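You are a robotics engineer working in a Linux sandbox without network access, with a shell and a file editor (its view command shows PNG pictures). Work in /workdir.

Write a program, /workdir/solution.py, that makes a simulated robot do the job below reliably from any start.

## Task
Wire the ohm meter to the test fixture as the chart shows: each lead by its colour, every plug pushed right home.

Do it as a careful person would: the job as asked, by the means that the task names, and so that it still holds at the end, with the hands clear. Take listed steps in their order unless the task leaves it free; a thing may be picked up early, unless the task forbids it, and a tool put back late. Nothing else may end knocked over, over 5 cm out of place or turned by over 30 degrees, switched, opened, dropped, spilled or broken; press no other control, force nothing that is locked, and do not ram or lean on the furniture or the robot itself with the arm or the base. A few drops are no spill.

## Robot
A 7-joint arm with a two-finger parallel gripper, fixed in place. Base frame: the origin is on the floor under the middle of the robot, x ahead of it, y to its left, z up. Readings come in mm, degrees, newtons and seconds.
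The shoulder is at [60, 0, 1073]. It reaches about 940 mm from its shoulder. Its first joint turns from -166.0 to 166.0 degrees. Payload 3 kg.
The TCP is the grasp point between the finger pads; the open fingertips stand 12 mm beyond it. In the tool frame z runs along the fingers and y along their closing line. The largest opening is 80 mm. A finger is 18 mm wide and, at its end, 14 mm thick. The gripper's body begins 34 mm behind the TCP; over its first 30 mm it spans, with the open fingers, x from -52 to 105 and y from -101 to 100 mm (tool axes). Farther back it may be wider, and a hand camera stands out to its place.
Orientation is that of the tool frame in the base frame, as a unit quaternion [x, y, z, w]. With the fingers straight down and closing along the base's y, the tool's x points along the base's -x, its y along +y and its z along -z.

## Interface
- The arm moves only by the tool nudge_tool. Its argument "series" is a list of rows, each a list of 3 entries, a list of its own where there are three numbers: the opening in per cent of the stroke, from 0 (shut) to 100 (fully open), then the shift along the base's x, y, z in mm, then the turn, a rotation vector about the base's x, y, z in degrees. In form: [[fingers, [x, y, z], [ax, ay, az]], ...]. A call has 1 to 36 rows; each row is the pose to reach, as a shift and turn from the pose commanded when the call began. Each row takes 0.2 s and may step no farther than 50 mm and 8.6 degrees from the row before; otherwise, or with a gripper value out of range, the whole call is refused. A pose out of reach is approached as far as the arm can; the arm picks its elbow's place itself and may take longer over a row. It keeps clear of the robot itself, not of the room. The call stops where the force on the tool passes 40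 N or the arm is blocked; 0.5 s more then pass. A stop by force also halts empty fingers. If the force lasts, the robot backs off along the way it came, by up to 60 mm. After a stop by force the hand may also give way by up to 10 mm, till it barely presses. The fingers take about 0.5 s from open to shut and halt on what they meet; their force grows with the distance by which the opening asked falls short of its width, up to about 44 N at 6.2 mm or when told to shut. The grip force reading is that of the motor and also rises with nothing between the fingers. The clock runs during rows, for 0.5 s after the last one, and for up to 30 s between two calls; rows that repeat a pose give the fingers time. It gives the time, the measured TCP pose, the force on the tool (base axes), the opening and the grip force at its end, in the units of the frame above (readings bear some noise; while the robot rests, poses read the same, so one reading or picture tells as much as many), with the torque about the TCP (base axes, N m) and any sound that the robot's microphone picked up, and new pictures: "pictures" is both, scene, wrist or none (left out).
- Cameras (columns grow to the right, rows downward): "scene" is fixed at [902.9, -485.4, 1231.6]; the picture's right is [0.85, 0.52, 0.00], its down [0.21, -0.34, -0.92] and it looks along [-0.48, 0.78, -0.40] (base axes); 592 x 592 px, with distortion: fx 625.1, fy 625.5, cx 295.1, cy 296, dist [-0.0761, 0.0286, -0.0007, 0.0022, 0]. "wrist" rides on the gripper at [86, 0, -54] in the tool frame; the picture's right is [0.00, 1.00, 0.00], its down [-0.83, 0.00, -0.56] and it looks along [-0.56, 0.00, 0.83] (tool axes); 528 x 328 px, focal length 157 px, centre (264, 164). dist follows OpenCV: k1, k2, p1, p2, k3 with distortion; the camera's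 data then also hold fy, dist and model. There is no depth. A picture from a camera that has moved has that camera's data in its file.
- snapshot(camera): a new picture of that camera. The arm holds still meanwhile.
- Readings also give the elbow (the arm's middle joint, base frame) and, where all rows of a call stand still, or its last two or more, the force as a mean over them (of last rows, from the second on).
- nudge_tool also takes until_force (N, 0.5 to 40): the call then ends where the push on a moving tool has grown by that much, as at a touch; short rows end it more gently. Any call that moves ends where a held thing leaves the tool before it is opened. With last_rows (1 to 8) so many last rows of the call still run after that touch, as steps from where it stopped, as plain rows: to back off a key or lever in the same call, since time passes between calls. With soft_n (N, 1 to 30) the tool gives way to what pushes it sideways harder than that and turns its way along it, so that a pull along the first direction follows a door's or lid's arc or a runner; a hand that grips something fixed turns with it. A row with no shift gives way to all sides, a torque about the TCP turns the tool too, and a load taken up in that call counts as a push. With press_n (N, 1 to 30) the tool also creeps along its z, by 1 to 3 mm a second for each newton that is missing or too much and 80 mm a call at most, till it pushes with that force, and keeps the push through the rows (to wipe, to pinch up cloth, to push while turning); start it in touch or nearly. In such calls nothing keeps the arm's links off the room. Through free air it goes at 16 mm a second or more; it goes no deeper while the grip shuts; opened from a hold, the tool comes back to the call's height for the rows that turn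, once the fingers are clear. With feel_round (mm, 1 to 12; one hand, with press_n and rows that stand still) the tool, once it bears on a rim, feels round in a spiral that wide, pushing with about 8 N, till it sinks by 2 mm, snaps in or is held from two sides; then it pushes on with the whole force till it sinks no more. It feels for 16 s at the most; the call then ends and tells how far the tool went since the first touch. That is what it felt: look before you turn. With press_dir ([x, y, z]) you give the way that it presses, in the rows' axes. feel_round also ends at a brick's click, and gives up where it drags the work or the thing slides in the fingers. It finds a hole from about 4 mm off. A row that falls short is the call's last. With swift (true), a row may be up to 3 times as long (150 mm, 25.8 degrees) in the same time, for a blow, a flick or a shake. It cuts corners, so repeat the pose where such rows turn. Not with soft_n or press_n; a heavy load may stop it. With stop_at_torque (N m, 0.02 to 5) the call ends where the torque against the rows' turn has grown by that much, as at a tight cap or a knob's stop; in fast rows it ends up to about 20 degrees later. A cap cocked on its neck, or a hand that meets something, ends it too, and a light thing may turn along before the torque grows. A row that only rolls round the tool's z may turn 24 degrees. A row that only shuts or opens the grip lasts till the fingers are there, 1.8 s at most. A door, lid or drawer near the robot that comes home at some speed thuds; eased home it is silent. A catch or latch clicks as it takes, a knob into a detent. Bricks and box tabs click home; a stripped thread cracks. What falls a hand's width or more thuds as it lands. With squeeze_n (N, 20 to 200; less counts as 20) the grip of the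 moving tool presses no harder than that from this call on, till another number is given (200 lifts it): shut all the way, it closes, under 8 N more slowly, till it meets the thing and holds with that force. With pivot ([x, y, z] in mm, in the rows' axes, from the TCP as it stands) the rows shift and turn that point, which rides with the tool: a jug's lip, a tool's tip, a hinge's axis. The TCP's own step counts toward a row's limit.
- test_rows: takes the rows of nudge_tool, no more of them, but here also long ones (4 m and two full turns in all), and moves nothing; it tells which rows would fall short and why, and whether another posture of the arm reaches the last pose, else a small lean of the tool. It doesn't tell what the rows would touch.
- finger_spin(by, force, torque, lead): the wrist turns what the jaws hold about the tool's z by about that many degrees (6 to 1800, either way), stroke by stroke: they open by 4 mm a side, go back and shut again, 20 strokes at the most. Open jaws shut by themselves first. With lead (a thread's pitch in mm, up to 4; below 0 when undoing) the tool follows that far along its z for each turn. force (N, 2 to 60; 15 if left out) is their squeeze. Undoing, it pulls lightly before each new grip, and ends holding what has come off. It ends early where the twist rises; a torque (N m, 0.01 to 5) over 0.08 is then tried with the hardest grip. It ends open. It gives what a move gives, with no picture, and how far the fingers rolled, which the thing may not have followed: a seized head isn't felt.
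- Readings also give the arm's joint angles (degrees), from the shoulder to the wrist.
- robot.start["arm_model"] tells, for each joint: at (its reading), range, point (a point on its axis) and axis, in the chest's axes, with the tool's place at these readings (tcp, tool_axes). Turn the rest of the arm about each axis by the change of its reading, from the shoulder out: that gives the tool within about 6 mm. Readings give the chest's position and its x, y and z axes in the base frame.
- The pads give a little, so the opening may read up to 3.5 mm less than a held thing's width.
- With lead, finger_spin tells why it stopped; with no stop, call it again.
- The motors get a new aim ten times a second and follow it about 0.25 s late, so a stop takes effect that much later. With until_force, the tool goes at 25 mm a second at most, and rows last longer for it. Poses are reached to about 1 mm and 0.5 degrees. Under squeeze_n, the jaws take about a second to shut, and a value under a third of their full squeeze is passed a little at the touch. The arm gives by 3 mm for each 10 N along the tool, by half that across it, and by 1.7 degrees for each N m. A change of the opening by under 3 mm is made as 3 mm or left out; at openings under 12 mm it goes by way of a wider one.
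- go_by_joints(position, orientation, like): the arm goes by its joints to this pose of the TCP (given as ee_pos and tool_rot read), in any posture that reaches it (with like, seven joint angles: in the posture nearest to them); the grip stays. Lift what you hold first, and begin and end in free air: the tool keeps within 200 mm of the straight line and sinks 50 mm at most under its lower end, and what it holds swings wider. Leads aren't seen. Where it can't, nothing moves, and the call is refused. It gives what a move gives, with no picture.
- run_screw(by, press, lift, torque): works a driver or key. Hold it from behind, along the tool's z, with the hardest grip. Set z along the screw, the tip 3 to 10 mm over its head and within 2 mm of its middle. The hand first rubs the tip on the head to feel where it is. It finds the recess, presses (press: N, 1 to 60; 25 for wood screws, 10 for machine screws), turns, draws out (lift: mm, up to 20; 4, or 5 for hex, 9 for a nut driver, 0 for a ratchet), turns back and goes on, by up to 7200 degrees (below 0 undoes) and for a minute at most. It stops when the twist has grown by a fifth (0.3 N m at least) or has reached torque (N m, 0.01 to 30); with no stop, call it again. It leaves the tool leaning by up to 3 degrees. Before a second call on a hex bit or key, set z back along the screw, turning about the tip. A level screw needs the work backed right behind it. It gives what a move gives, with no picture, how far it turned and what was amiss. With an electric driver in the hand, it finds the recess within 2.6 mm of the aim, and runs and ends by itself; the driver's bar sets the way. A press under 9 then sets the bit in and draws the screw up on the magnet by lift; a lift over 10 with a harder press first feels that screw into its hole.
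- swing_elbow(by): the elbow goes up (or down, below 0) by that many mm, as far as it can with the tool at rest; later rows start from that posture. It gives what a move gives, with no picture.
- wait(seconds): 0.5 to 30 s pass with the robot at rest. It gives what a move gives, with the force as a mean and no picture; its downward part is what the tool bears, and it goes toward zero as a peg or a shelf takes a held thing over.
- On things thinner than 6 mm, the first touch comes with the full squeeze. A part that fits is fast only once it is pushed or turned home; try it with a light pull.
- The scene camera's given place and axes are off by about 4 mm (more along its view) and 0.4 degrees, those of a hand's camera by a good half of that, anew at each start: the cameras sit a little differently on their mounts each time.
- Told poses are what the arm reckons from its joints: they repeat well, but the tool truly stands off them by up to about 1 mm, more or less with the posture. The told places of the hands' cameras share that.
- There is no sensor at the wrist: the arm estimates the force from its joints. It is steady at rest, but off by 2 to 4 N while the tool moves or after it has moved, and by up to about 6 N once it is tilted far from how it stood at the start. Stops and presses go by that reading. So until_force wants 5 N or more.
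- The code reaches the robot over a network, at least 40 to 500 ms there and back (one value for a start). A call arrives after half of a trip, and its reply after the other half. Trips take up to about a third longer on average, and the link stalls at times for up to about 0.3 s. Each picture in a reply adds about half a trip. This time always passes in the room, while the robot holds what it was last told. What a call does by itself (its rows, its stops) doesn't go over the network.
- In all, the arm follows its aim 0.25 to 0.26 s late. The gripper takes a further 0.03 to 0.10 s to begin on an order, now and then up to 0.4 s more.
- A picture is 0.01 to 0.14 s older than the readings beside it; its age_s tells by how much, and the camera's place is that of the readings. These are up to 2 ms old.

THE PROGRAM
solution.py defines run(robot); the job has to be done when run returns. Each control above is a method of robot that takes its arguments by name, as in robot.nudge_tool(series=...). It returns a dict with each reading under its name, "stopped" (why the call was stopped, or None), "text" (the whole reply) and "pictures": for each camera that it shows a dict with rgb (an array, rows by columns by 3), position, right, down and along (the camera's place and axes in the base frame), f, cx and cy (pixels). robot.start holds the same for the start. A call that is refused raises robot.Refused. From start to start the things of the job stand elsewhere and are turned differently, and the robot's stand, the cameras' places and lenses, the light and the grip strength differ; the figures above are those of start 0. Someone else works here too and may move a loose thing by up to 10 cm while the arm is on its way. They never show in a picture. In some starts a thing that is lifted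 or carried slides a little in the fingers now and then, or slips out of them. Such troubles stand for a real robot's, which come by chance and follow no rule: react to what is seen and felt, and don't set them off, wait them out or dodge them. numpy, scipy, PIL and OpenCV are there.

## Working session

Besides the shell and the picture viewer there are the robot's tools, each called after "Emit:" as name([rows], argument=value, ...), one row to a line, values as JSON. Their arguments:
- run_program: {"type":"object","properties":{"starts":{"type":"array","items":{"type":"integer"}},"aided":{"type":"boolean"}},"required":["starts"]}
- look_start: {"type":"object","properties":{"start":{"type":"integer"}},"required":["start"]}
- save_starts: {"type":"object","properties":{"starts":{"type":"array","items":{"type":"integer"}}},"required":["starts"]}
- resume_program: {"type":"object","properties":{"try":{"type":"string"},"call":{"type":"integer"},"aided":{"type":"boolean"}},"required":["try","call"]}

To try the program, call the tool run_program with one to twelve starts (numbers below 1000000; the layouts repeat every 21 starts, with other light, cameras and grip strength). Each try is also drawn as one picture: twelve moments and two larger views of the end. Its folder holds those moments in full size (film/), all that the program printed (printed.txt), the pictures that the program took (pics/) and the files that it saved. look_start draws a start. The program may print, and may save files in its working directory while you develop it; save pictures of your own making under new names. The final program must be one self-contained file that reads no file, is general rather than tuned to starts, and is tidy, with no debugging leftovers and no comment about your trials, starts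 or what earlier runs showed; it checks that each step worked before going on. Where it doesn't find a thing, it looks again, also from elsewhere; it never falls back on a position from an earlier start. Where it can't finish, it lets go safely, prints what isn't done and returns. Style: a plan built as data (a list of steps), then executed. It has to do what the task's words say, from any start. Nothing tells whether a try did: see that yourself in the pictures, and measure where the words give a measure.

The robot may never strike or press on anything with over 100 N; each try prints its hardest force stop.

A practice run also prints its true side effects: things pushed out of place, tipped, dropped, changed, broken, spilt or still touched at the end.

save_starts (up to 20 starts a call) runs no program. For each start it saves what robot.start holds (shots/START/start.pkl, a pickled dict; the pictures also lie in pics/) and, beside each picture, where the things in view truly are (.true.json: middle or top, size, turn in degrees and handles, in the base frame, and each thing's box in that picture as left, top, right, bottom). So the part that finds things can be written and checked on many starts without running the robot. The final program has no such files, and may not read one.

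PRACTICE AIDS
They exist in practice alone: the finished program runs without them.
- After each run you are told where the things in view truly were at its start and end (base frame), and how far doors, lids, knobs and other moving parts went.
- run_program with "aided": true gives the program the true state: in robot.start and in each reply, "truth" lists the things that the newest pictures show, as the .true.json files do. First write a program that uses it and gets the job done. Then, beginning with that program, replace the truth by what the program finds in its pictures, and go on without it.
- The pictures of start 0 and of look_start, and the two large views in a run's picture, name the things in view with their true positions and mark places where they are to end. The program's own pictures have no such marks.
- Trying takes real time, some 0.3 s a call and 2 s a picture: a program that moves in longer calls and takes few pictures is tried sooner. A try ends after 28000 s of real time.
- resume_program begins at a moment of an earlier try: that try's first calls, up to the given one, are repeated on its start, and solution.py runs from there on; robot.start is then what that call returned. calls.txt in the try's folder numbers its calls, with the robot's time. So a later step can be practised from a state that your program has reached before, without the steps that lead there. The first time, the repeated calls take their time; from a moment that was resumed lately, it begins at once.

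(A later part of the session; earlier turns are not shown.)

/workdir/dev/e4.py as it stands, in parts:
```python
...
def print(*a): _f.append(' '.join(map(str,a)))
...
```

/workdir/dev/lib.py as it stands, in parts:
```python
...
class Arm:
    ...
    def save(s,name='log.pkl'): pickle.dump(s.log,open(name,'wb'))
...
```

Emit:
run_program(starts=[94,95,96,97,98,99,100,101,102,103,104,105])

```text
start 94: the program ran to its end; ended at 1363 s after 596 calls; force stops 0; side effects: none; picture: runs/036_start94/film.png
truly, at the start (base frame, mm): red lead middle [132.0, 724.0, 742.0]; red plug middle [265.0, 655.0, 746.0], turned -113.0 degrees; red plug middle [243.0, 623.0, 746.0], turned -119.0 degrees; yellow lead middle [404.0, 284.0, 734.0]; yellow plug middle [349.0, 421.0, 746.0], turned 7.0 degrees; yellow plug middle [387.0, 433.0, 746.0], turned 13.0 degrees; blue lead middle [733.0, 365.0, 742.0]; blue plug middle [671.0, 228.0, 746.0], turned 156.0 degrees; blue plug middle [637.0, 250.0, 746.0], turned 168.0 degrees; black lead middle [112.0, 630.0, 742.0]; black plug middle [238.0, 548.0, 746.0], turned 26.0 degrees; black plug middle [212.0, 518.0, 746.0], turned -118.0 degrees; green lead middle [386.0, 375.0, 744.0]; green plug middle [292.0, 493.0, 746.0], turned -150.0 degrees; green plug middle [327.0, 513.0, 746.0], turned -151.0 degrees
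truly, at the end (base frame, mm): red lead middle [456.0, 694.0, 857.0]; red plug middle [536.0, 565.0, 806.0], turned -126.0 degrees; red plug middle [320.0, 751.0, 806.0], turned 37.0 degrees; yellow lead middle [441.0, 700.0, 852.0]; yellow plug middle [508.0, 593.0, 806.0], turned -35.0 degrees; yellow plug middle [348.0, 723.0, 806.0], turned -7.0 degrees; blue lead middle [538.0, 648.0, 823.0]; blue plug middle [376.0, 694.0, 806.0], turned -127.0 degrees; blue plug middle [592.0, 508.0, 806.0], turned 37.0 degrees; black lead middle [504.0, 541.0, 815.0]; black plug middle [620.0, 479.0, 806.0], turned 39.0 degrees; black plug middle [404.0, 666.0, 806.0], turned -166.0 degrees; green lead middle [514.0, 598.0, 827.0]; green plug middle [564.0, 536.0, 806.0], turned 135.0 degrees; green plug middle [433.0, 638.0, 806.0], turned 38.0 degrees; ohm meter middle [403.0, 721.0, 767.0], turned -45.0 degrees
Setback: the fingers did not come down round the yellow lead
Setback: there is no room to take the yellow plug
All ten plugs are home.

start 95: the program ran to its end; ended at 1177 s after 533 calls; force stops 0; side effects: none; picture: runs/036_start95/film.png
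truly, at the start (base frame, mm): red lead middle [270.0, 570.0, 742.0]; red plug middle [343.0, 439.0, 746.0], turned -147.0 degrees; red plug middle [306.0, 425.0, 746.0], turned -153.0 degrees; yellow lead middle [543.0, 183.0, 742.0]; yellow plug middle [401.0, 232.0, 746.0], turned -127.0 degrees; yellow plug middle [419.0, 268.0, 746.0], turned -126.0 degrees; blue lead middle [684.0, 163.0, 742.0]; blue plug middle [682.0, 13.0, 746.0], turned -157.0 degrees; blue plug middle [643.0, 18.0, 746.0], turned -94.0 degrees; black lead middle [230.0, 480.0, 742.0]; black plug middle [308.0, 352.0, 746.0], turned -31.0 degrees; black plug middle [272.0, 336.0, 746.0], turned -128.0 degrees; green lead middle [459.0, 239.0, 746.0]; green plug middle [370.0, 357.0, 746.0], turned 66.0 degrees; green plug middle [405.0, 377.0, 746.0], turned 33.0 degrees
truly, at the end (base frame, mm): red lead middle [507.0, 539.0, 824.0]; red plug middle [355.0, 574.0, 806.0], turned 162.0 degrees; red plug middle [581.0, 389.0, 806.0], turned -118.0 degrees; yellow lead middle [490.0, 462.0, 834.0]; yellow plug middle [383.0, 546.0, 806.0], turned 174.0 degrees; yellow plug middle [549.0, 413.0, 806.0], turned 52.0 degrees; blue lead middle [558.0, 419.0, 830.0]; blue plug middle [412.0, 518.0, 806.0], turned -137.0 degrees; blue plug middle [645.0, 341.0, 806.0], turned 56.0 degrees; black lead middle [580.0, 432.0, 833.0]; black plug middle [677.0, 317.0, 806.0], turned 90.0 degrees; black plug middle [440.0, 489.0, 806.0], turned 44.0 degrees; green lead middle [528.0, 437.0, 828.0]; green plug middle [468.0, 461.0, 806.0], turned 43.0 degrees; green plug middle [613.0, 365.0, 806.0], turned -122.0 degrees; ohm meter middle [438.0, 544.0, 767.0], turned -45.0 degrees
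Setback: the fingers did not come down round the yellow lead
All ten plugs are home.

start 96: the program ran to its end; ended at 1273 s after 591 calls; force stops 0; side effects: none; picture: runs/036_start96/film.png
truly, at the start (base frame, mm): red lead middle [254.0, 744.0, 742.0]; red plug middle [334.0, 615.0, 746.0], turned -157.0 degrees; red plug middle [295.0, 605.0, 746.0], turned -163.0 degrees; yellow lead middle [539.0, 270.0, 742.0]; yellow plug middle [433.0, 371.0, 746.0], turned -140.0 degrees; yellow plug middle [461.0, 399.0, 746.0], turned -139.0 degrees; blue lead middle [795.0, 225.0, 742.0]; blue plug middle [654.0, 174.0, 746.0], turned 117.0 degrees; blue plug middle [645.0, 213.0, 746.0], turned 151.0 degrees; black lead middle [210.0, 562.0, 742.0]; black plug middle [340.0, 487.0, 746.0], turned 28.0 degrees; black plug middle [315.0, 456.0, 746.0], turned -115.0 degrees; green lead middle [532.0, 403.0, 742.0]; green plug middle [410.0, 490.0, 746.0], turned -157.0 degrees; green plug middle [437.0, 519.0, 746.0], turned 60.0 degrees
truly, at the end (base frame, mm): red lead middle [452.0, 658.0, 837.0]; red plug middle [320.0, 751.0, 806.0], turned -114.0 degrees; red plug middle [525.0, 536.0, 806.0], turned 103.0 degrees; yellow lead middle [485.0, 689.0, 832.0]; yellow plug middle [499.0, 567.0, 806.0], turned 45.0 degrees; yellow plug middle [348.0, 723.0, 806.0], turned -5.0 degrees; blue lead middle [513.0, 621.0, 831.0]; blue plug middle [576.0, 475.0, 806.0], turned 69.0 degrees; blue plug middle [376.0, 694.0, 806.0], turned 47.0 degrees; black lead middle [487.0, 584.0, 833.0]; black plug middle [405.0, 666.0, 806.0], turned 53.0 degrees; black plug middle [602.0, 444.0, 806.0], turned -147.0 degrees; green lead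 middle [479.0, 603.0, 845.0]; green plug middle [433.0, 638.0, 806.0], turned 55.0 degrees; green plug middle [551.0, 506.0, 806.0], turned -87.0 degrees; test fixture middle [580.0, 530.0, 777.0], turned -50.0 degrees
All ten plugs are home.

start 97: the program ran to its end; ended at 1376 s after 578 calls; force stops 0; side effects: none; picture: runs/036_start97/film.png
truly, at the start (base frame, mm): red lead middle [176.0, 721.0, 742.0]; red plug middle [302.0, 639.0, 746.0], turned -119.0 degrees; red plug middle [276.0, 609.0, 746.0], turned -125.0 degrees; yellow lead middle [467.0, 407.0, 742.0]; yellow plug middle [320.0, 437.0, 746.0], turned -121.0 degrees; yellow plug middle [334.0, 475.0, 746.0], turned -118.0 degrees; blue lead middle [704.0, 347.0, 743.0]; blue plug middle [614.0, 223.0, 746.0], turned 138.0 degrees; blue plug middle [590.0, 254.0, 746.0], turned -42.0 degrees; black lead middle [97.0, 619.0, 740.0]; black plug middle [241.0, 582.0, 746.0], turned 69.0 degrees; black plug middle [227.0, 545.0, 746.0], turned 69.0 degrees; green lead middle [604.0, 426.0, 744.0]; green plug middle [467.0, 488.0, 746.0], turned -122.0 degrees; green plug middle [489.0, 521.0, 746.0], turned -123.0 degrees
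truly, at the end (base frame, mm): red lead middle [441.0, 735.0, 841.0]; red plug middle [517.0, 603.0, 806.0], turned -153.0 degrees; red plug middle [284.0, 786.0, 806.0], turned 53.0 degrees; yellow lead middle [436.0, 726.0, 824.0]; yellow plug middle [312.0, 758.0, 806.0], turned -142.0 degrees; yellow plug middle [490.0, 633.0, 806.0], turned 40.0 degrees; blue lead middle [484.0, 634.0, 827.0]; blue plug middle [341.0, 730.0, 806.0], turned -141.0 degrees; blue plug middle [571.0, 544.0, 806.0], turned 40.0 degrees; black lead middle [489.0, 650.0, 825.0]; black plug middle [369.0, 702.0, 806.0], turned 15.0 degrees; black plug middle [597.0, 514.0, 806.0], turned -154.0 degrees; green lead middle [490.0, 623.0, 837.0]; green plug middle [397.0, 673.0, 806.0], turned 127.0 degrees; green plug middle [544.0, 574.0, 806.0], turned 34.0 degrees; ohm meter middle [368.0, 757.0, 767.0], turned -45.0 degrees
All ten plugs are home.

start 98: the program ran to its end; ended at 1165 s after 506 calls; force stops 1, the hardest at 40 N; side effects: none; picture: runs/036_start98/film.png
truly, at the start (base frame, mm): red lead middle [151.0, 739.0, 743.0]; red plug middle [243.0, 620.0, 746.0], turned -142.0 degrees; red plug middle [208.0, 600.0, 746.0], turned 25.0 degrees; yellow lead middle [467.0, 213.0, 742.0]; yellow plug middle [386.0, 339.0, 746.0], turned -166.0 degrees; yellow plug middle [422.0, 356.0, 746.0], turned -166.0 degrees; blue lead middle [744.0, 313.0, 742.0]; blue plug middle [697.0, 171.0, 746.0], turned 162.0 degrees; blue plug middle [661.0, 189.0, 746.0], turned 174.0 degrees; black lead middle [197.0, 600.0, 742.0]; black plug middle [281.0, 476.0, 746.0], turned -36.0 degrees; black plug middle [245.0, 458.0, 746.0], turned -121.0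 degrees; green lead middle [540.0, 377.0, 742.0]; green plug middle [408.0, 439.0, 746.0], turned -138.0 degrees; green plug middle [424.0, 475.0, 746.0], turned 73.0 degrees; ohm meter middle [368.0, 686.0, 767.0], turned -45.0 degrees
truly, at the end (base frame, mm): red lead middle [434.0, 661.0, 845.0]; red plug middle [498.0, 523.0, 806.0], turned -138.0 degrees; red plug middle [284.0, 716.0, 806.0], turned 47.0 degrees; yellow lead middle [425.0, 614.0, 835.0]; yellow plug middle [313.0, 687.0, 806.0], turned -175.0 degrees; yellow plug middle [467.0, 549.0, 806.0], turned 59.0 degrees; blue lead middle [481.0, 559.0, 828.0]; blue plug middle [341.0, 659.0, 806.0], turned -125.0 degrees; blue plug middle [560.0, 472.0, 806.0], turned 50.0 degrees; black lead middle [469.0, 568.0, 827.0]; black plug middle [369.0, 631.0, 806.0], turned 42.0 degrees; black plug middle [591.0, 447.0, 806.0], turned -146.0 degrees; green lead middle [528.0, 604.0, 859.0]; green plug middle [529.0, 498.0, 806.0], turned 165.0 degrees; green plug middle [397.0, 602.0, 806.0], turned -142.0 degrees; ohm meter middle [368.0, 686.0, 767.0], turned -45.0 degrees
All ten plugs are home.

start 99: the program ran to its end; ended at 1033 s after 473 calls; force stops 0; side effects: none; picture: runs/036_start99/film.png
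truly, at the start (base frame, mm): red lead middle [33.0, 706.0, 743.0]; red plug middle [155.0, 614.0, 746.0], turned 11.0 degrees; red plug middle [134.0, 604.0, 746.0], turned 117.0 degrees; yellow lead middle [391.0, 267.0, 742.0]; yellow plug middle [261.0, 341.0, 746.0], turned -139.0 degrees; yellow plug middle [285.0, 373.0, 746.0], turned -136.0 degrees; blue lead middle [661.0, 364.0, 742.0]; blue plug middle [594.0, 229.0, 746.0], turned 154.0 degrees; blue plug middle [561.0, 252.0, 746.0], turned 166.0 degrees; black lead middle [80.0, 597.0, 743.0]; black plug middle [194.0, 503.0, 746.0], turned 37.0 degrees; black plug middle [167.0, 473.0, 746.0], turned 43.0 degrees; green lead middle [470.0, 362.0, 742.0]; green plug middle [350.0, 452.0, 746.0], turned -158.0 degrees; green plug middle [378.0, 480.0, 746.0], turned 58.0 degrees; test fixture middle [505.0, 537.0, 777.0], turned -49.0 degrees
truly, at the end (base frame, mm): red lead middle [364.0, 684.0, 824.0]; red plug middle [450.0, 542.0, 806.0], turned -153.0 degrees; red plug middle [214.0, 716.0, 806.0], turned 37.0 degrees; yellow lead middle [349.0, 662.0, 832.0]; yellow plug middle [242.0, 687.0, 806.0], turned -123.0 degrees; yellow plug middle [424.0, 572.0, 806.0], turned 47.0 degrees; blue lead middle [424.0, 555.0, 830.0]; blue plug middle [270.0, 659.0, 806.0], turned -133.0 degrees; blue plug middle [503.0, 482.0, 806.0], turned 36.0 degrees; black lead middle [453.0, 581.0, 842.0]; black plug middle [529.0, 451.0, 806.0], turned -146.0 degrees; black plug middle [298.0, 631.0, 806.0], turned 35.0 degrees; green lead middle [478.0, 592.0, 846.0]; green plug middle [327.0, 602.0, 806.0], turned 54.0 degrees; green plug middle [477.0, 512.0, 806.0], turned -44.0 degrees; ohm meter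 middle [297.0, 686.0, 767.0], turned -45.0 degrees
All ten plugs are home.

start 100: the program ran to its end; ended at 1164 s after 569 calls; force stops 0; side effects: none; picture: runs/036_start100/film.png
truly, at the start (base frame, mm): red lead middle [232.0, 538.0, 742.0]; red plug middle [355.0, 453.0, 746.0], turned -121.0 degrees; red plug middle [328.0, 423.0, 746.0], turned -127.0 degrees; yellow lead middle [487.0, 143.0, 742.0]; yellow plug middle [374.0, 241.0, 746.0], turned -152.0 degrees; yellow plug middle [403.0, 267.0, 746.0], turned -151.0 degrees; blue lead middle [746.0, 273.0, 742.0]; blue plug middle [682.0, 137.0, 746.0], turned 155.0 degrees; blue plug middle [649.0, 158.0, 746.0], turned 168.0 degrees; black lead middle [121.0, 518.0, 742.0]; black plug middle [249.0, 440.0, 746.0], turned 27.0 degrees; black plug middle [223.0, 409.0, 746.0], turned -117.0 degrees; green lead middle [447.0, 287.0, 742.0]; green plug middle [299.0, 310.0, 746.0], turned -131.0 degrees; green plug middle [310.0, 349.0, 746.0], turned 106.0 degrees; ohm meter middle [403.0, 580.0, 767.0], turned -45.0 degrees
truly, at the end (base frame, mm): red lead middle [464.0, 548.0, 853.0]; red plug middle [530.0, 411.0, 806.0], turned -127.0 degrees; red plug middle [320.0, 610.0, 806.0], turned -9.0 degrees; yellow lead middle [479.0, 562.0, 830.0]; yellow plug middle [499.0, 436.0, 806.0], turned 56.0 degrees; yellow plug middle [348.0, 581.0, 806.0], turned 19.0 degrees; blue lead middle [533.0, 502.0, 843.0]; blue plug middle [593.0, 361.0, 806.0], turned -179.0 degrees; blue plug middle [376.0, 553.0, 806.0], turned 43.0 degrees; black lead middle [533.0, 469.0, 829.0]; black plug middle [404.0, 525.0, 806.0], turned 69.0 degrees; black plug middle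 [625.0, 337.0, 806.0], turned -80.0 degrees; green lead middle [541.0, 490.0, 822.0]; green plug middle [561.0, 386.0, 806.0], turned -147.0 degrees; green plug middle [433.0, 496.0, 806.0], turned 41.0 degrees; ohm meter middle [403.0, 580.0, 767.0], turned -45.0 degrees
All ten plugs are home.

start 101: the program ran to its end; ended at 1244 s after 623 calls; force stops 0; side effects: none; picture: runs/036_start101/film.png
truly, at the start (base frame, mm): red lead middle [270.0, 630.0, 742.0]; red plug middle [367.0, 513.0, 746.0], turned -147.0 degrees; red plug middle [330.0, 497.0, 746.0], turned -153.0 degrees; yellow lead middle [491.0, 249.0, 742.0]; yellow plug middle [361.0, 327.0, 746.0], turned -126.0 degrees; yellow plug middle [390.0, 357.0, 746.0], turned -137.0 degrees; blue lead middle [772.0, 341.0, 742.0]; blue plug middle [766.0, 191.0, 746.0], turned -168.0 degrees; blue plug middle [727.0, 198.0, 746.0], turned -130.0 degrees; black lead middle [154.0, 516.0, 742.0]; black plug middle [281.0, 435.0, 746.0], turned 26.0 degrees; black plug middle [255.0, 405.0, 746.0], turned -118.0 degrees; green lead middle [598.0, 265.0, 742.0]; green plug middle [475.0, 348.0, 746.0], turned -150.0 degrees; green plug middle [501.0, 381.0, 746.0], turned 76.0 degrees
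truly, at the end (base frame, mm): red lead middle [516.0, 571.0, 823.0]; red plug middle [355.0, 645.0, 806.0], turned -133.0 degrees; red plug middle [550.0, 440.0, 806.0], turned -46.0 degrees; yellow lead middle [434.0, 534.0, 821.0]; yellow plug middle [521.0, 467.0, 806.0], turned -98.0 degrees; yellow plug middle [383.0, 617.0, 806.0], turned 39.0 degrees; blue lead middle [533.0, 527.0, 843.0]; blue plug middle [608.0, 385.0, 806.0], turned 39.0 degrees; blue plug middle [411.0, 588.0, 806.0], turned -129.0 degrees; black lead middle [528.0, 488.0, 824.0]; black plug middle [440.0, 560.0, 806.0], turned 45.0 degrees; black plug middle [638.0, 358.0, 806.0], turned -143.0 degrees; green lead middle [547.0, 439.0, 827.0]; green plug middle [579.0, 413.0, 806.0], turned -63.0 degrees; green plug middle [468.0, 532.0, 806.0], turned -67.0 degrees; test fixture middle [605.0, 440.0, 777.0], turned -43.0 degrees
Setback: there is no way to the blue lead
All ten plugs are home.

start 102: the program ran to its end; ended at 1335 s after 564 calls; force stops 0; side effects: none; picture: runs/036_start102/film.png
truly, at the start (base frame, mm): red lead middle [172.0, 636.0, 742.0]; red plug middle [288.0, 541.0, 746.0], turned -125.0 degrees; red plug middle [259.0, 514.0, 746.0], turned -132.0 degrees; yellow lead middle [457.0, 267.0, 742.0]; yellow plug middle [314.0, 312.0, 746.0], turned -125.0 degrees; yellow plug middle [331.0, 348.0, 746.0], turned -122.0 degrees; blue lead middle [721.0, 275.0, 742.0]; blue plug middle [679.0, 131.0, 746.0], turned 164.0 degrees; blue plug middle [643.0, 147.0, 746.0], turned 177.0 degrees; black lead middle [150.0, 523.0, 742.0]; black plug middle [254.0, 415.0, 746.0], turned 13.0 degrees; black plug middle [222.0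, 392.0, 746.0], turned -131.0 degrees; green lead middle [539.0, 303.0, 742.0]; green plug middle [398.0, 354.0, 746.0], turned -155.0 degrees; green plug middle [417.0, 390.0, 746.0], turned 81.0 degrees; ohm meter middle [368.0, 615.0, 767.0], turned -45.0 degrees
truly, at the end (base frame, mm): red lead middle [432.0, 600.0, 836.0]; red plug middle [498.0, 451.0, 806.0], turned -165.0 degrees; red plug middle [284.0, 645.0, 806.0], turned -2.0 degrees; yellow lead middle [427.0, 543.0, 835.0]; yellow plug middle [312.0, 617.0, 806.0], turned -171.0 degrees; yellow plug middle [468.0, 479.0, 806.0], turned 49.0 degrees; blue lead middle [472.0, 479.0, 830.0]; blue plug middle [341.0, 588.0, 806.0], turned -128.0 degrees; blue plug middle [556.0, 397.0, 806.0], turned 48.0 degrees; black lead middle [514.0, 509.0, 846.0]; black plug middle [585.0, 369.0, 806.0], turned -136.0 degrees; black plug middle [369.0, 560.0, 806.0], turned 34.0 degrees; green lead middle [508.0, 545.0, 829.0]; green plug middle [397.0, 532.0, 806.0], turned 140.0 degrees; green plug middle [527.0, 424.0, 806.0], turned -123.0 degrees; ohm meter middle [368.0, 615.0, 767.0], turned -45.0 degrees
All ten plugs are home.

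start 103: the program ran to its end; ended at 1235 s after 568 calls; force stops 1, the hardest at 40 N; side effects: none; picture: runs/036_start103/film.png
truly, at the start (base frame, mm): red lead middle [210.0, 570.0, 742.0]; red plug middle [328.0, 478.0, 746.0], turned -124.0 degrees; red plug middle [299.0, 450.0, 746.0], turned -130.0 degrees; yellow lead middle [457.0, 174.0, 742.0]; yellow plug middle [359.0, 288.0, 746.0], turned -164.0 degrees; yellow plug middle [393.0, 309.0, 746.0], turned -161.0 degrees; blue lead middle [764.0, 165.0, 742.0]; blue plug middle [627.0, 104.0, 746.0], turned 115.0 degrees; blue plug middle [616.0, 142.0, 746.0], turned 127.0 degrees; black lead middle [107.0, 511.0, 742.0]; black plug middle [236.0, 436.0, 746.0], turned 28.0 degrees; black plug middle [212.0, 404.0, 746.0], turned -115.0 degrees; green lead middle [435.0, 253.0, 743.0]; green plug middle [340.0, 370.0, 746.0], turned 34.0 degrees; green plug middle [374.0, 390.0, 746.0], turned -176.0 degrees; ohm meter middle [368.0, 615.0, 767.0], turned -45.0 degrees
truly, at the end (base frame, mm): red lead middle [399.0, 510.0, 842.0]; red plug middle [284.0, 645.0, 806.0], turned 174.0 degrees; red plug middle [491.0, 434.0, 806.0], turned -5.0 degrees; yellow lead middle [438.0, 590.0, 829.0]; yellow plug middle [465.0, 465.0, 806.0], turned 47.0 degrees; yellow plug middle [312.0, 617.0, 806.0], turned 8.0 degrees; blue lead middle [467.0, 468.0, 832.0]; blue plug middle [341.0, 588.0, 806.0], turned -143.0 degrees; blue plug middle [542.0, 372.0, 806.0], turned 51.0 degrees; black lead middle [461.0, 490.0, 837.0]; black plug middle [369.0, 560.0, 806.0], turned 44.0 degrees; black plug middle [567.0, 342.0, 806.0], turned -137.0 degrees; green lead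 middle [522.0, 519.0, 830.0]; green plug middle [516.0, 403.0, 806.0], turned 45.0 degrees; green plug middle [397.0, 532.0, 806.0], turned -30.0 degrees; test fixture middle [546.0, 427.0, 777.0], turned -50.0 degrees
All ten plugs are home.

start 104: the program ran to its end; ended at 1434 s after 660 calls; force stops 0; side effects: none; picture: runs/036_start104/film.png
truly, at the start (base frame, mm): red lead middle [163.0, 540.0, 742.0]; red plug middle [309.0, 507.0, 746.0], turned -97.0 degrees; red plug middle [295.0, 469.0, 746.0], turned -106.0 degrees; yellow lead middle [456.0, 100.0, 732.0]; yellow plug middle [381.0, 229.0, 746.0], turned 20.0 degrees; yellow plug middle [419.0, 242.0, 746.0], turned 20.0 degrees; blue lead middle [736.0, 183.0, 742.0]; blue plug middle [690.0, 40.0, 746.0], turned 163.0 degrees; blue plug middle [654.0, 57.0, 746.0], turned 175.0 degrees; black lead middle [277.0, 519.0, 744.0]; black plug middle [380.0, 413.0, 746.0], turned -38.0 degrees; black plug middle [348.0, 390.0, 746.0], turned 21.0 degrees; green lead middle [592.0, 227.0, 742.0]; green plug middle [457.0, 293.0, 746.0], turned -148.0 degrees; green plug middle [480.0, 327.0, 746.0], turned 69.0 degrees; ohm meter middle [403.0, 580.0, 767.0], turned -45.0 degrees
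truly, at the end (base frame, mm): red lead middle [455.0, 522.0, 846.0]; red plug middle [320.0, 610.0, 806.0], turned -162.0 degrees; red plug middle [527.0, 404.0, 806.0], turned 63.0 degrees; yellow lead middle [440.0, 513.0, 834.0]; yellow plug middle [348.0, 581.0, 806.0], turned -121.0 degrees; yellow plug middle [497.0, 431.0, 806.0], turned 116.0 degrees; blue lead middle [503.0, 486.0, 830.0]; blue plug middle [586.0, 350.0, 806.0], turned 78.0 degrees; blue plug middle [376.0, 553.0, 806.0], turned 45.0 degrees; black lead middle [546.0, 454.0, 832.0]; black plug middle [405.0, 525.0, 806.0], turned 47.0 degrees; black plug middle [615.0, 323.0, 806.0], turned -90.0 degrees; green lead middle [543.0, 506.0, 824.0]; green plug middle [433.0, 496.0, 806.0], turned 140.0 degrees; green plug middle [556.0, 377.0, 806.0], turned -115.0 degrees; ohm meter middle [403.0, 580.0, 767.0], turned -45.0 degrees
All ten plugs are home.

start 105: the program ran to its end; ended at 1082 s after 531 calls; force stops 1, the hardest at 40 N; side effects: none; picture: runs/036_start105/film.png
truly, at the start (base frame, mm): red lead middle [237.0, 451.0, 742.0]; red plug middle [384.0, 425.0, 746.0], turned -96.0 degrees; red plug middle [372.0, 387.0, 746.0], turned -102.0 degrees; yellow lead middle [526.0, 103.0, 742.0]; yellow plug middle [408.0, 195.0, 746.0], turned -150.0 degrees; yellow plug middle [437.0, 223.0, 746.0], turned -146.0 degrees; blue lead middle [719.0, 187.0, 742.0]; blue plug middle [686.0, 41.0, 746.0], turned 176.0 degrees; blue plug middle [648.0, 54.0, 746.0], turned -144.0 degrees; black lead middle [214.0, 353.0, 738.0]; black plug middle [359.0, 320.0, 746.0], turned 70.0 degrees; black plug middle [346.0, 282.0, 746.0], turned 70.0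 degrees; green lead middle [578.0, 228.0, 742.0]; green plug middle [443.0, 292.0, 746.0], turned -139.0 degrees; green plug middle [465.0, 326.0, 746.0], turned 79.0 degrees; test fixture middle [627.0, 361.0, 777.0], turned -57.0 degrees
truly, at the end (base frame, mm): red lead middle [508.0, 513.0, 842.0]; red plug middle [573.0, 374.0, 806.0], turned -148.0 degrees; red plug middle [355.0, 574.0, 806.0], turned 35.0 degrees; yellow lead middle [520.0, 526.0, 821.0]; yellow plug middle [552.0, 407.0, 806.0], turned 55.0 degrees; yellow plug middle [383.0, 546.0, 806.0], turned 34.0 degrees; blue lead middle [538.0, 406.0, 832.0]; blue plug middle [411.0, 518.0, 806.0], turned -151.0 degrees; blue plug middle [617.0, 306.0, 806.0], turned 36.0 degrees; black lead middle [541.0, 429.0, 848.0]; black plug middle [440.0, 489.0, 806.0], turned 14.0 degrees; black plug middle [638.0, 273.0, 806.0], turned -138.0 degrees; green lead middle [597.0, 452.0, 833.0]; green plug middle [595.0, 340.0, 806.0], turned 42.0 degrees; green plug middle [468.0, 461.0, 806.0], turned -36.0 degrees; ohm meter middle [438.0, 545.0, 767.0], turned -45.0 degrees
All ten plugs are home.
```

```bash
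cd /workdir; ls runs/036_start98 runs/036_start98/film; for s in 98 103 105; do echo == $s; grep -n -i -E 'force|stop' runs/036_start$s/calls.txt | grep -v -i 'until_force' | cut -c1-260 | head -6; done; sed -n 1,4p runs/036_start98/calls.txt | cut -c1-250
```

```text
runs/036_start98:
calls.txt
film
film.png
pics
printed.txt
solution.py

runs/036_start98/film:
00_0s.png
01_34s.png
02_68s.png
03_127s.png
04_181s.png
05_260s.png
06_413s.png
07_576s.png
08_750s.png
09_880s.png
10_1030s.png
11_1165s.png
== 98
== 103
== 105
1 1.9 s nudge_tool
2 3.6 s go_by_joints
3 5.3 s go_by_joints
4 6.3 s nudge_tool
```

View /workdir/runs/036_start98/film.png

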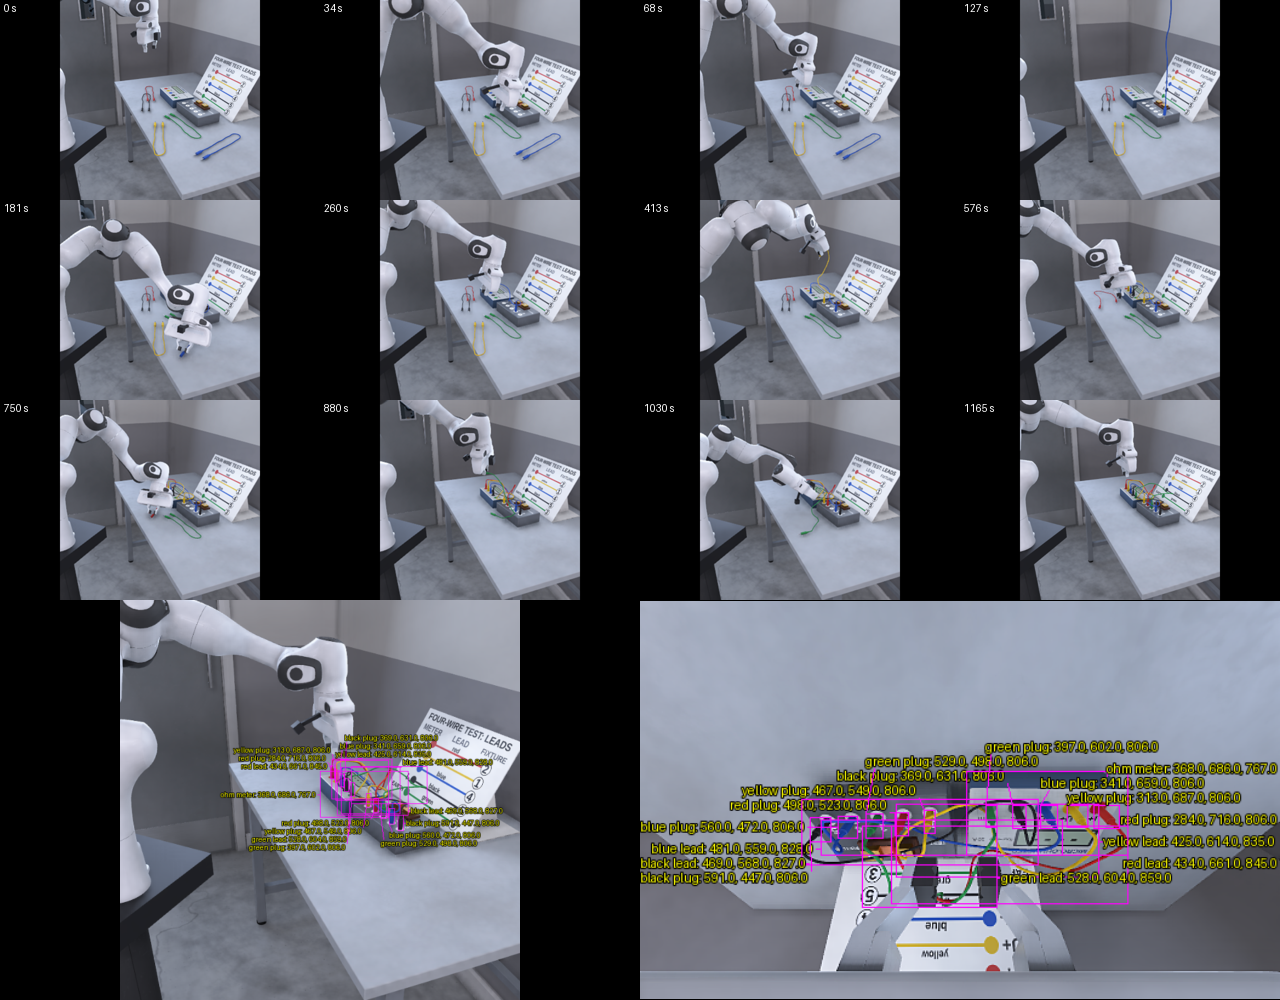

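```bash
cd /workdir; for s in 98 103 105; do echo == $s; awk '{$1="";$2="";$3=""; print}' runs/036_start$s/calls.txt | sort | uniq -c | sort -rn | head -8; cat runs/036_start$s/printed.txt; done; ls runs/036_start98/pics | wc -l; ls runs/036_start98/pics | grep png | tail -8 | tr '\n' ' '; ls runs/036_start98/pics | grep png | head -12 | tr '\n' ' '; cmp solution.py runs/036_start98/solution.py && echo same
```

```text
== 98
    291    nudge_tool
    215    go_by_joints
All ten plugs are home.
== 103
    317    nudge_tool
    227    go_by_joints
All ten plugs are home.
== 105
    299    nudge_tool
    201    go_by_joints
All ten plugs are home.
150
521_wrist.png 534_wrist.png 538_wrist.png 543_wrist.png 549_wrist.png 554_wrist.png 558_wrist.png 563_wrist.png 000_scene.png 000_wrist.png 005_wrist.png 011_wrist.png 015_wrist.png 020_wrist.png 024_wrist.png 027_wrist.png 032_wrist.png 037_wrist.png 044_wrist.png 050_wrist.png same
```

```bash
cd /workdir; sed -n 1,60p solution.py; grep -n '#' solution.py | sed -n 1,200p | cut -c1-190 | awk -F'#' 'NR>20{print substr($1,1,6) "#" $2}' | head -120
```

```text
"""Wire the ohm meter to the test fixture as the chart shows.

Plugs lie flat and the sockets face up, so a plug is taken with the fingers leaning one way and set in with
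them leaning the other way. Each lead is lifted by one end till it hangs free, its other end is laid on open
table, and the two ends are plugged in one after the other. At last all plugs are checked from the front.
Lengths are in mm and angles in degrees; joint angles are in radians.
"""
import collections
import itertools

import cv2
import numpy as np
from scipy import ndimage, optimize
from scipy.spatial.transform import Rotation

UP = np.array([0.0, 0.0, 1.0])
COLOURS = ("red", "yellow", "blue", "black", "green")

# The instruments: a row of five sockets near the front of each box's top.
PITCH, DISC_RADIUS = 40.0, 11.5
BOX_HALF_LENGTH, BOX_FRONT, BOX_BACK, BOX_HEIGHT = 110.0, 32.0, 108.0, 55.0

# A plug, along its axis from the middle of the barrel toward the pin.
BARREL_RADIUS, BARREL_HALF, PIN_LENGTH, RELIEF_LENGTH, CORD_RADIUS = 6.0, 15.0, 18.0, 10.0, 2.0
TIP, PLUG_HEIGHT = BARREL_HALF + PIN_LENGTH, 42.0

# The hand, in tool axes.
CAMERA_AT, CAMERA_TILT = np.array([86.0, 0.0, -54.0]), 34.1
FINGER_END, FINGER_HALF_WIDTH, FINGER_THICKNESS, STROKE = 12.0, 9.0, 14.0, 80.0
GIVE = 0.25  # mm for each newton on the tool
SHOULDER, SHOULDER_HEIGHT, WRIST_RADIUS = np.array([60.0, 0.0, 0.0]), 333.0, 75.0

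# The grip's lean, the openings of idle and of empty shut fingers, and the heights to look at a plug from and to
# come over a socket at.
LEAN, FINGERS_AJAR, EMPTY, HOVER, STAGE = 40.0, 24.0, 1.0, 65.0, 80.0

# A lead that hangs from the hand: how far down and how far beside the hand its free end is, the height at which
# it hangs free, and how much table it is laid along.
LEAD_LENGTH, OVERHANG, HANG, LANE = 490.0, 48.0, 650.0, 310.0

PATIENCE = 2400.0  # seconds after which nothing new is begun
SHORT = "the arm can't get there"


class Trouble(Exception):
    """A step did not work out."""


class Upset(Trouble):
    """The instruments or the plugs in them may no longer be as they were seen."""


class Buried(Trouble):
    """A lead does not lie so that one of its plugs can be taken."""


# ---------------------------------------------------------------- geometry

def unit(v):
    v = np.asarray(v, float)
1097:# (lean, skew, roll): leaning grips let the plug be set in, upright ones only serve to lay its lead out.
1110:# ---------------------------------------------------------------- taking leads off the table
1121: # ---- finding plugs
1145: # ---- taking hold
1200: # brushed by a cord, or the force reading jumped
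1207: # rolled fingers rise off the table as they shut
1290: # ---- laying a lead out
1391:# ---------------------------------------------------------------- plugging in
1393:# Ways (right, back, up) of the pin's tip about a socket that push cords behind it, or draw them to the front.
1396:C# with the side to swing to
1397:# Where the pin is set down (ahead, aside) to find the socket's mouth, the likeliest place first.
1400:P# newtons with which a caught lead is lifted, try after try
1401:# The hand's way that lifts a cord over the row of plugs and lowers it behind them, with the pin turned away from the
1402:# cord: (share of the way between the lead's sockets, behind the row, share of the arch's height, the fingers' lean).
1404:A# try after try
1405:H# a plug that stays higher than this over its seat is not home
1412: # how often a plug did not go home in each socket
1520: # perhaps on the mouth's rim
1692: # cords may hide it
1697: # ---- the steps of the plan
```

```bash
cd /workdir; python3 - <<'E'
from PIL import Image
import glob
ims=[]
ims.append(Image.open('runs/036_start98/film/00_0s.png').convert('RGB'))
print(ims[0].size)
a=Image.open('runs/036_start98/pics/000_scene.png').convert('RGB').crop((250,130,592,400)).resize((855,675),Image.LANCZOS)
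ps=['538','543','554','558']
out=Image.new('RGB',(855+528,675+0),(0,0,0))
out.paste(a,(0,0))
for i,p in enumerate(['534','549']):
    out.paste(Image.open(f'runs/036_start98/pics/{p}_wrist.png').convert('RGB').rotate(180),(855,i*335))
out.save('view/a.png')
# end views of all twelve
W=Image.new('RGB',(4*340,3*300))
for k,s in enumerate(range(94,106)):
    f=sorted(glob.glob(f'runs/036_start{s}/film/11_*'))[0]
    im=Image.open(f).convert('RGB')
    w,h=im.size
    W.paste(im.crop((int(.2*w),int(.05*h),w,int(.76*h))).resize((340,300),Image.LANCZOS),(k%4*340,k//4*300))
W.save('view/b.png')
E
```

```text
(640, 400)
```

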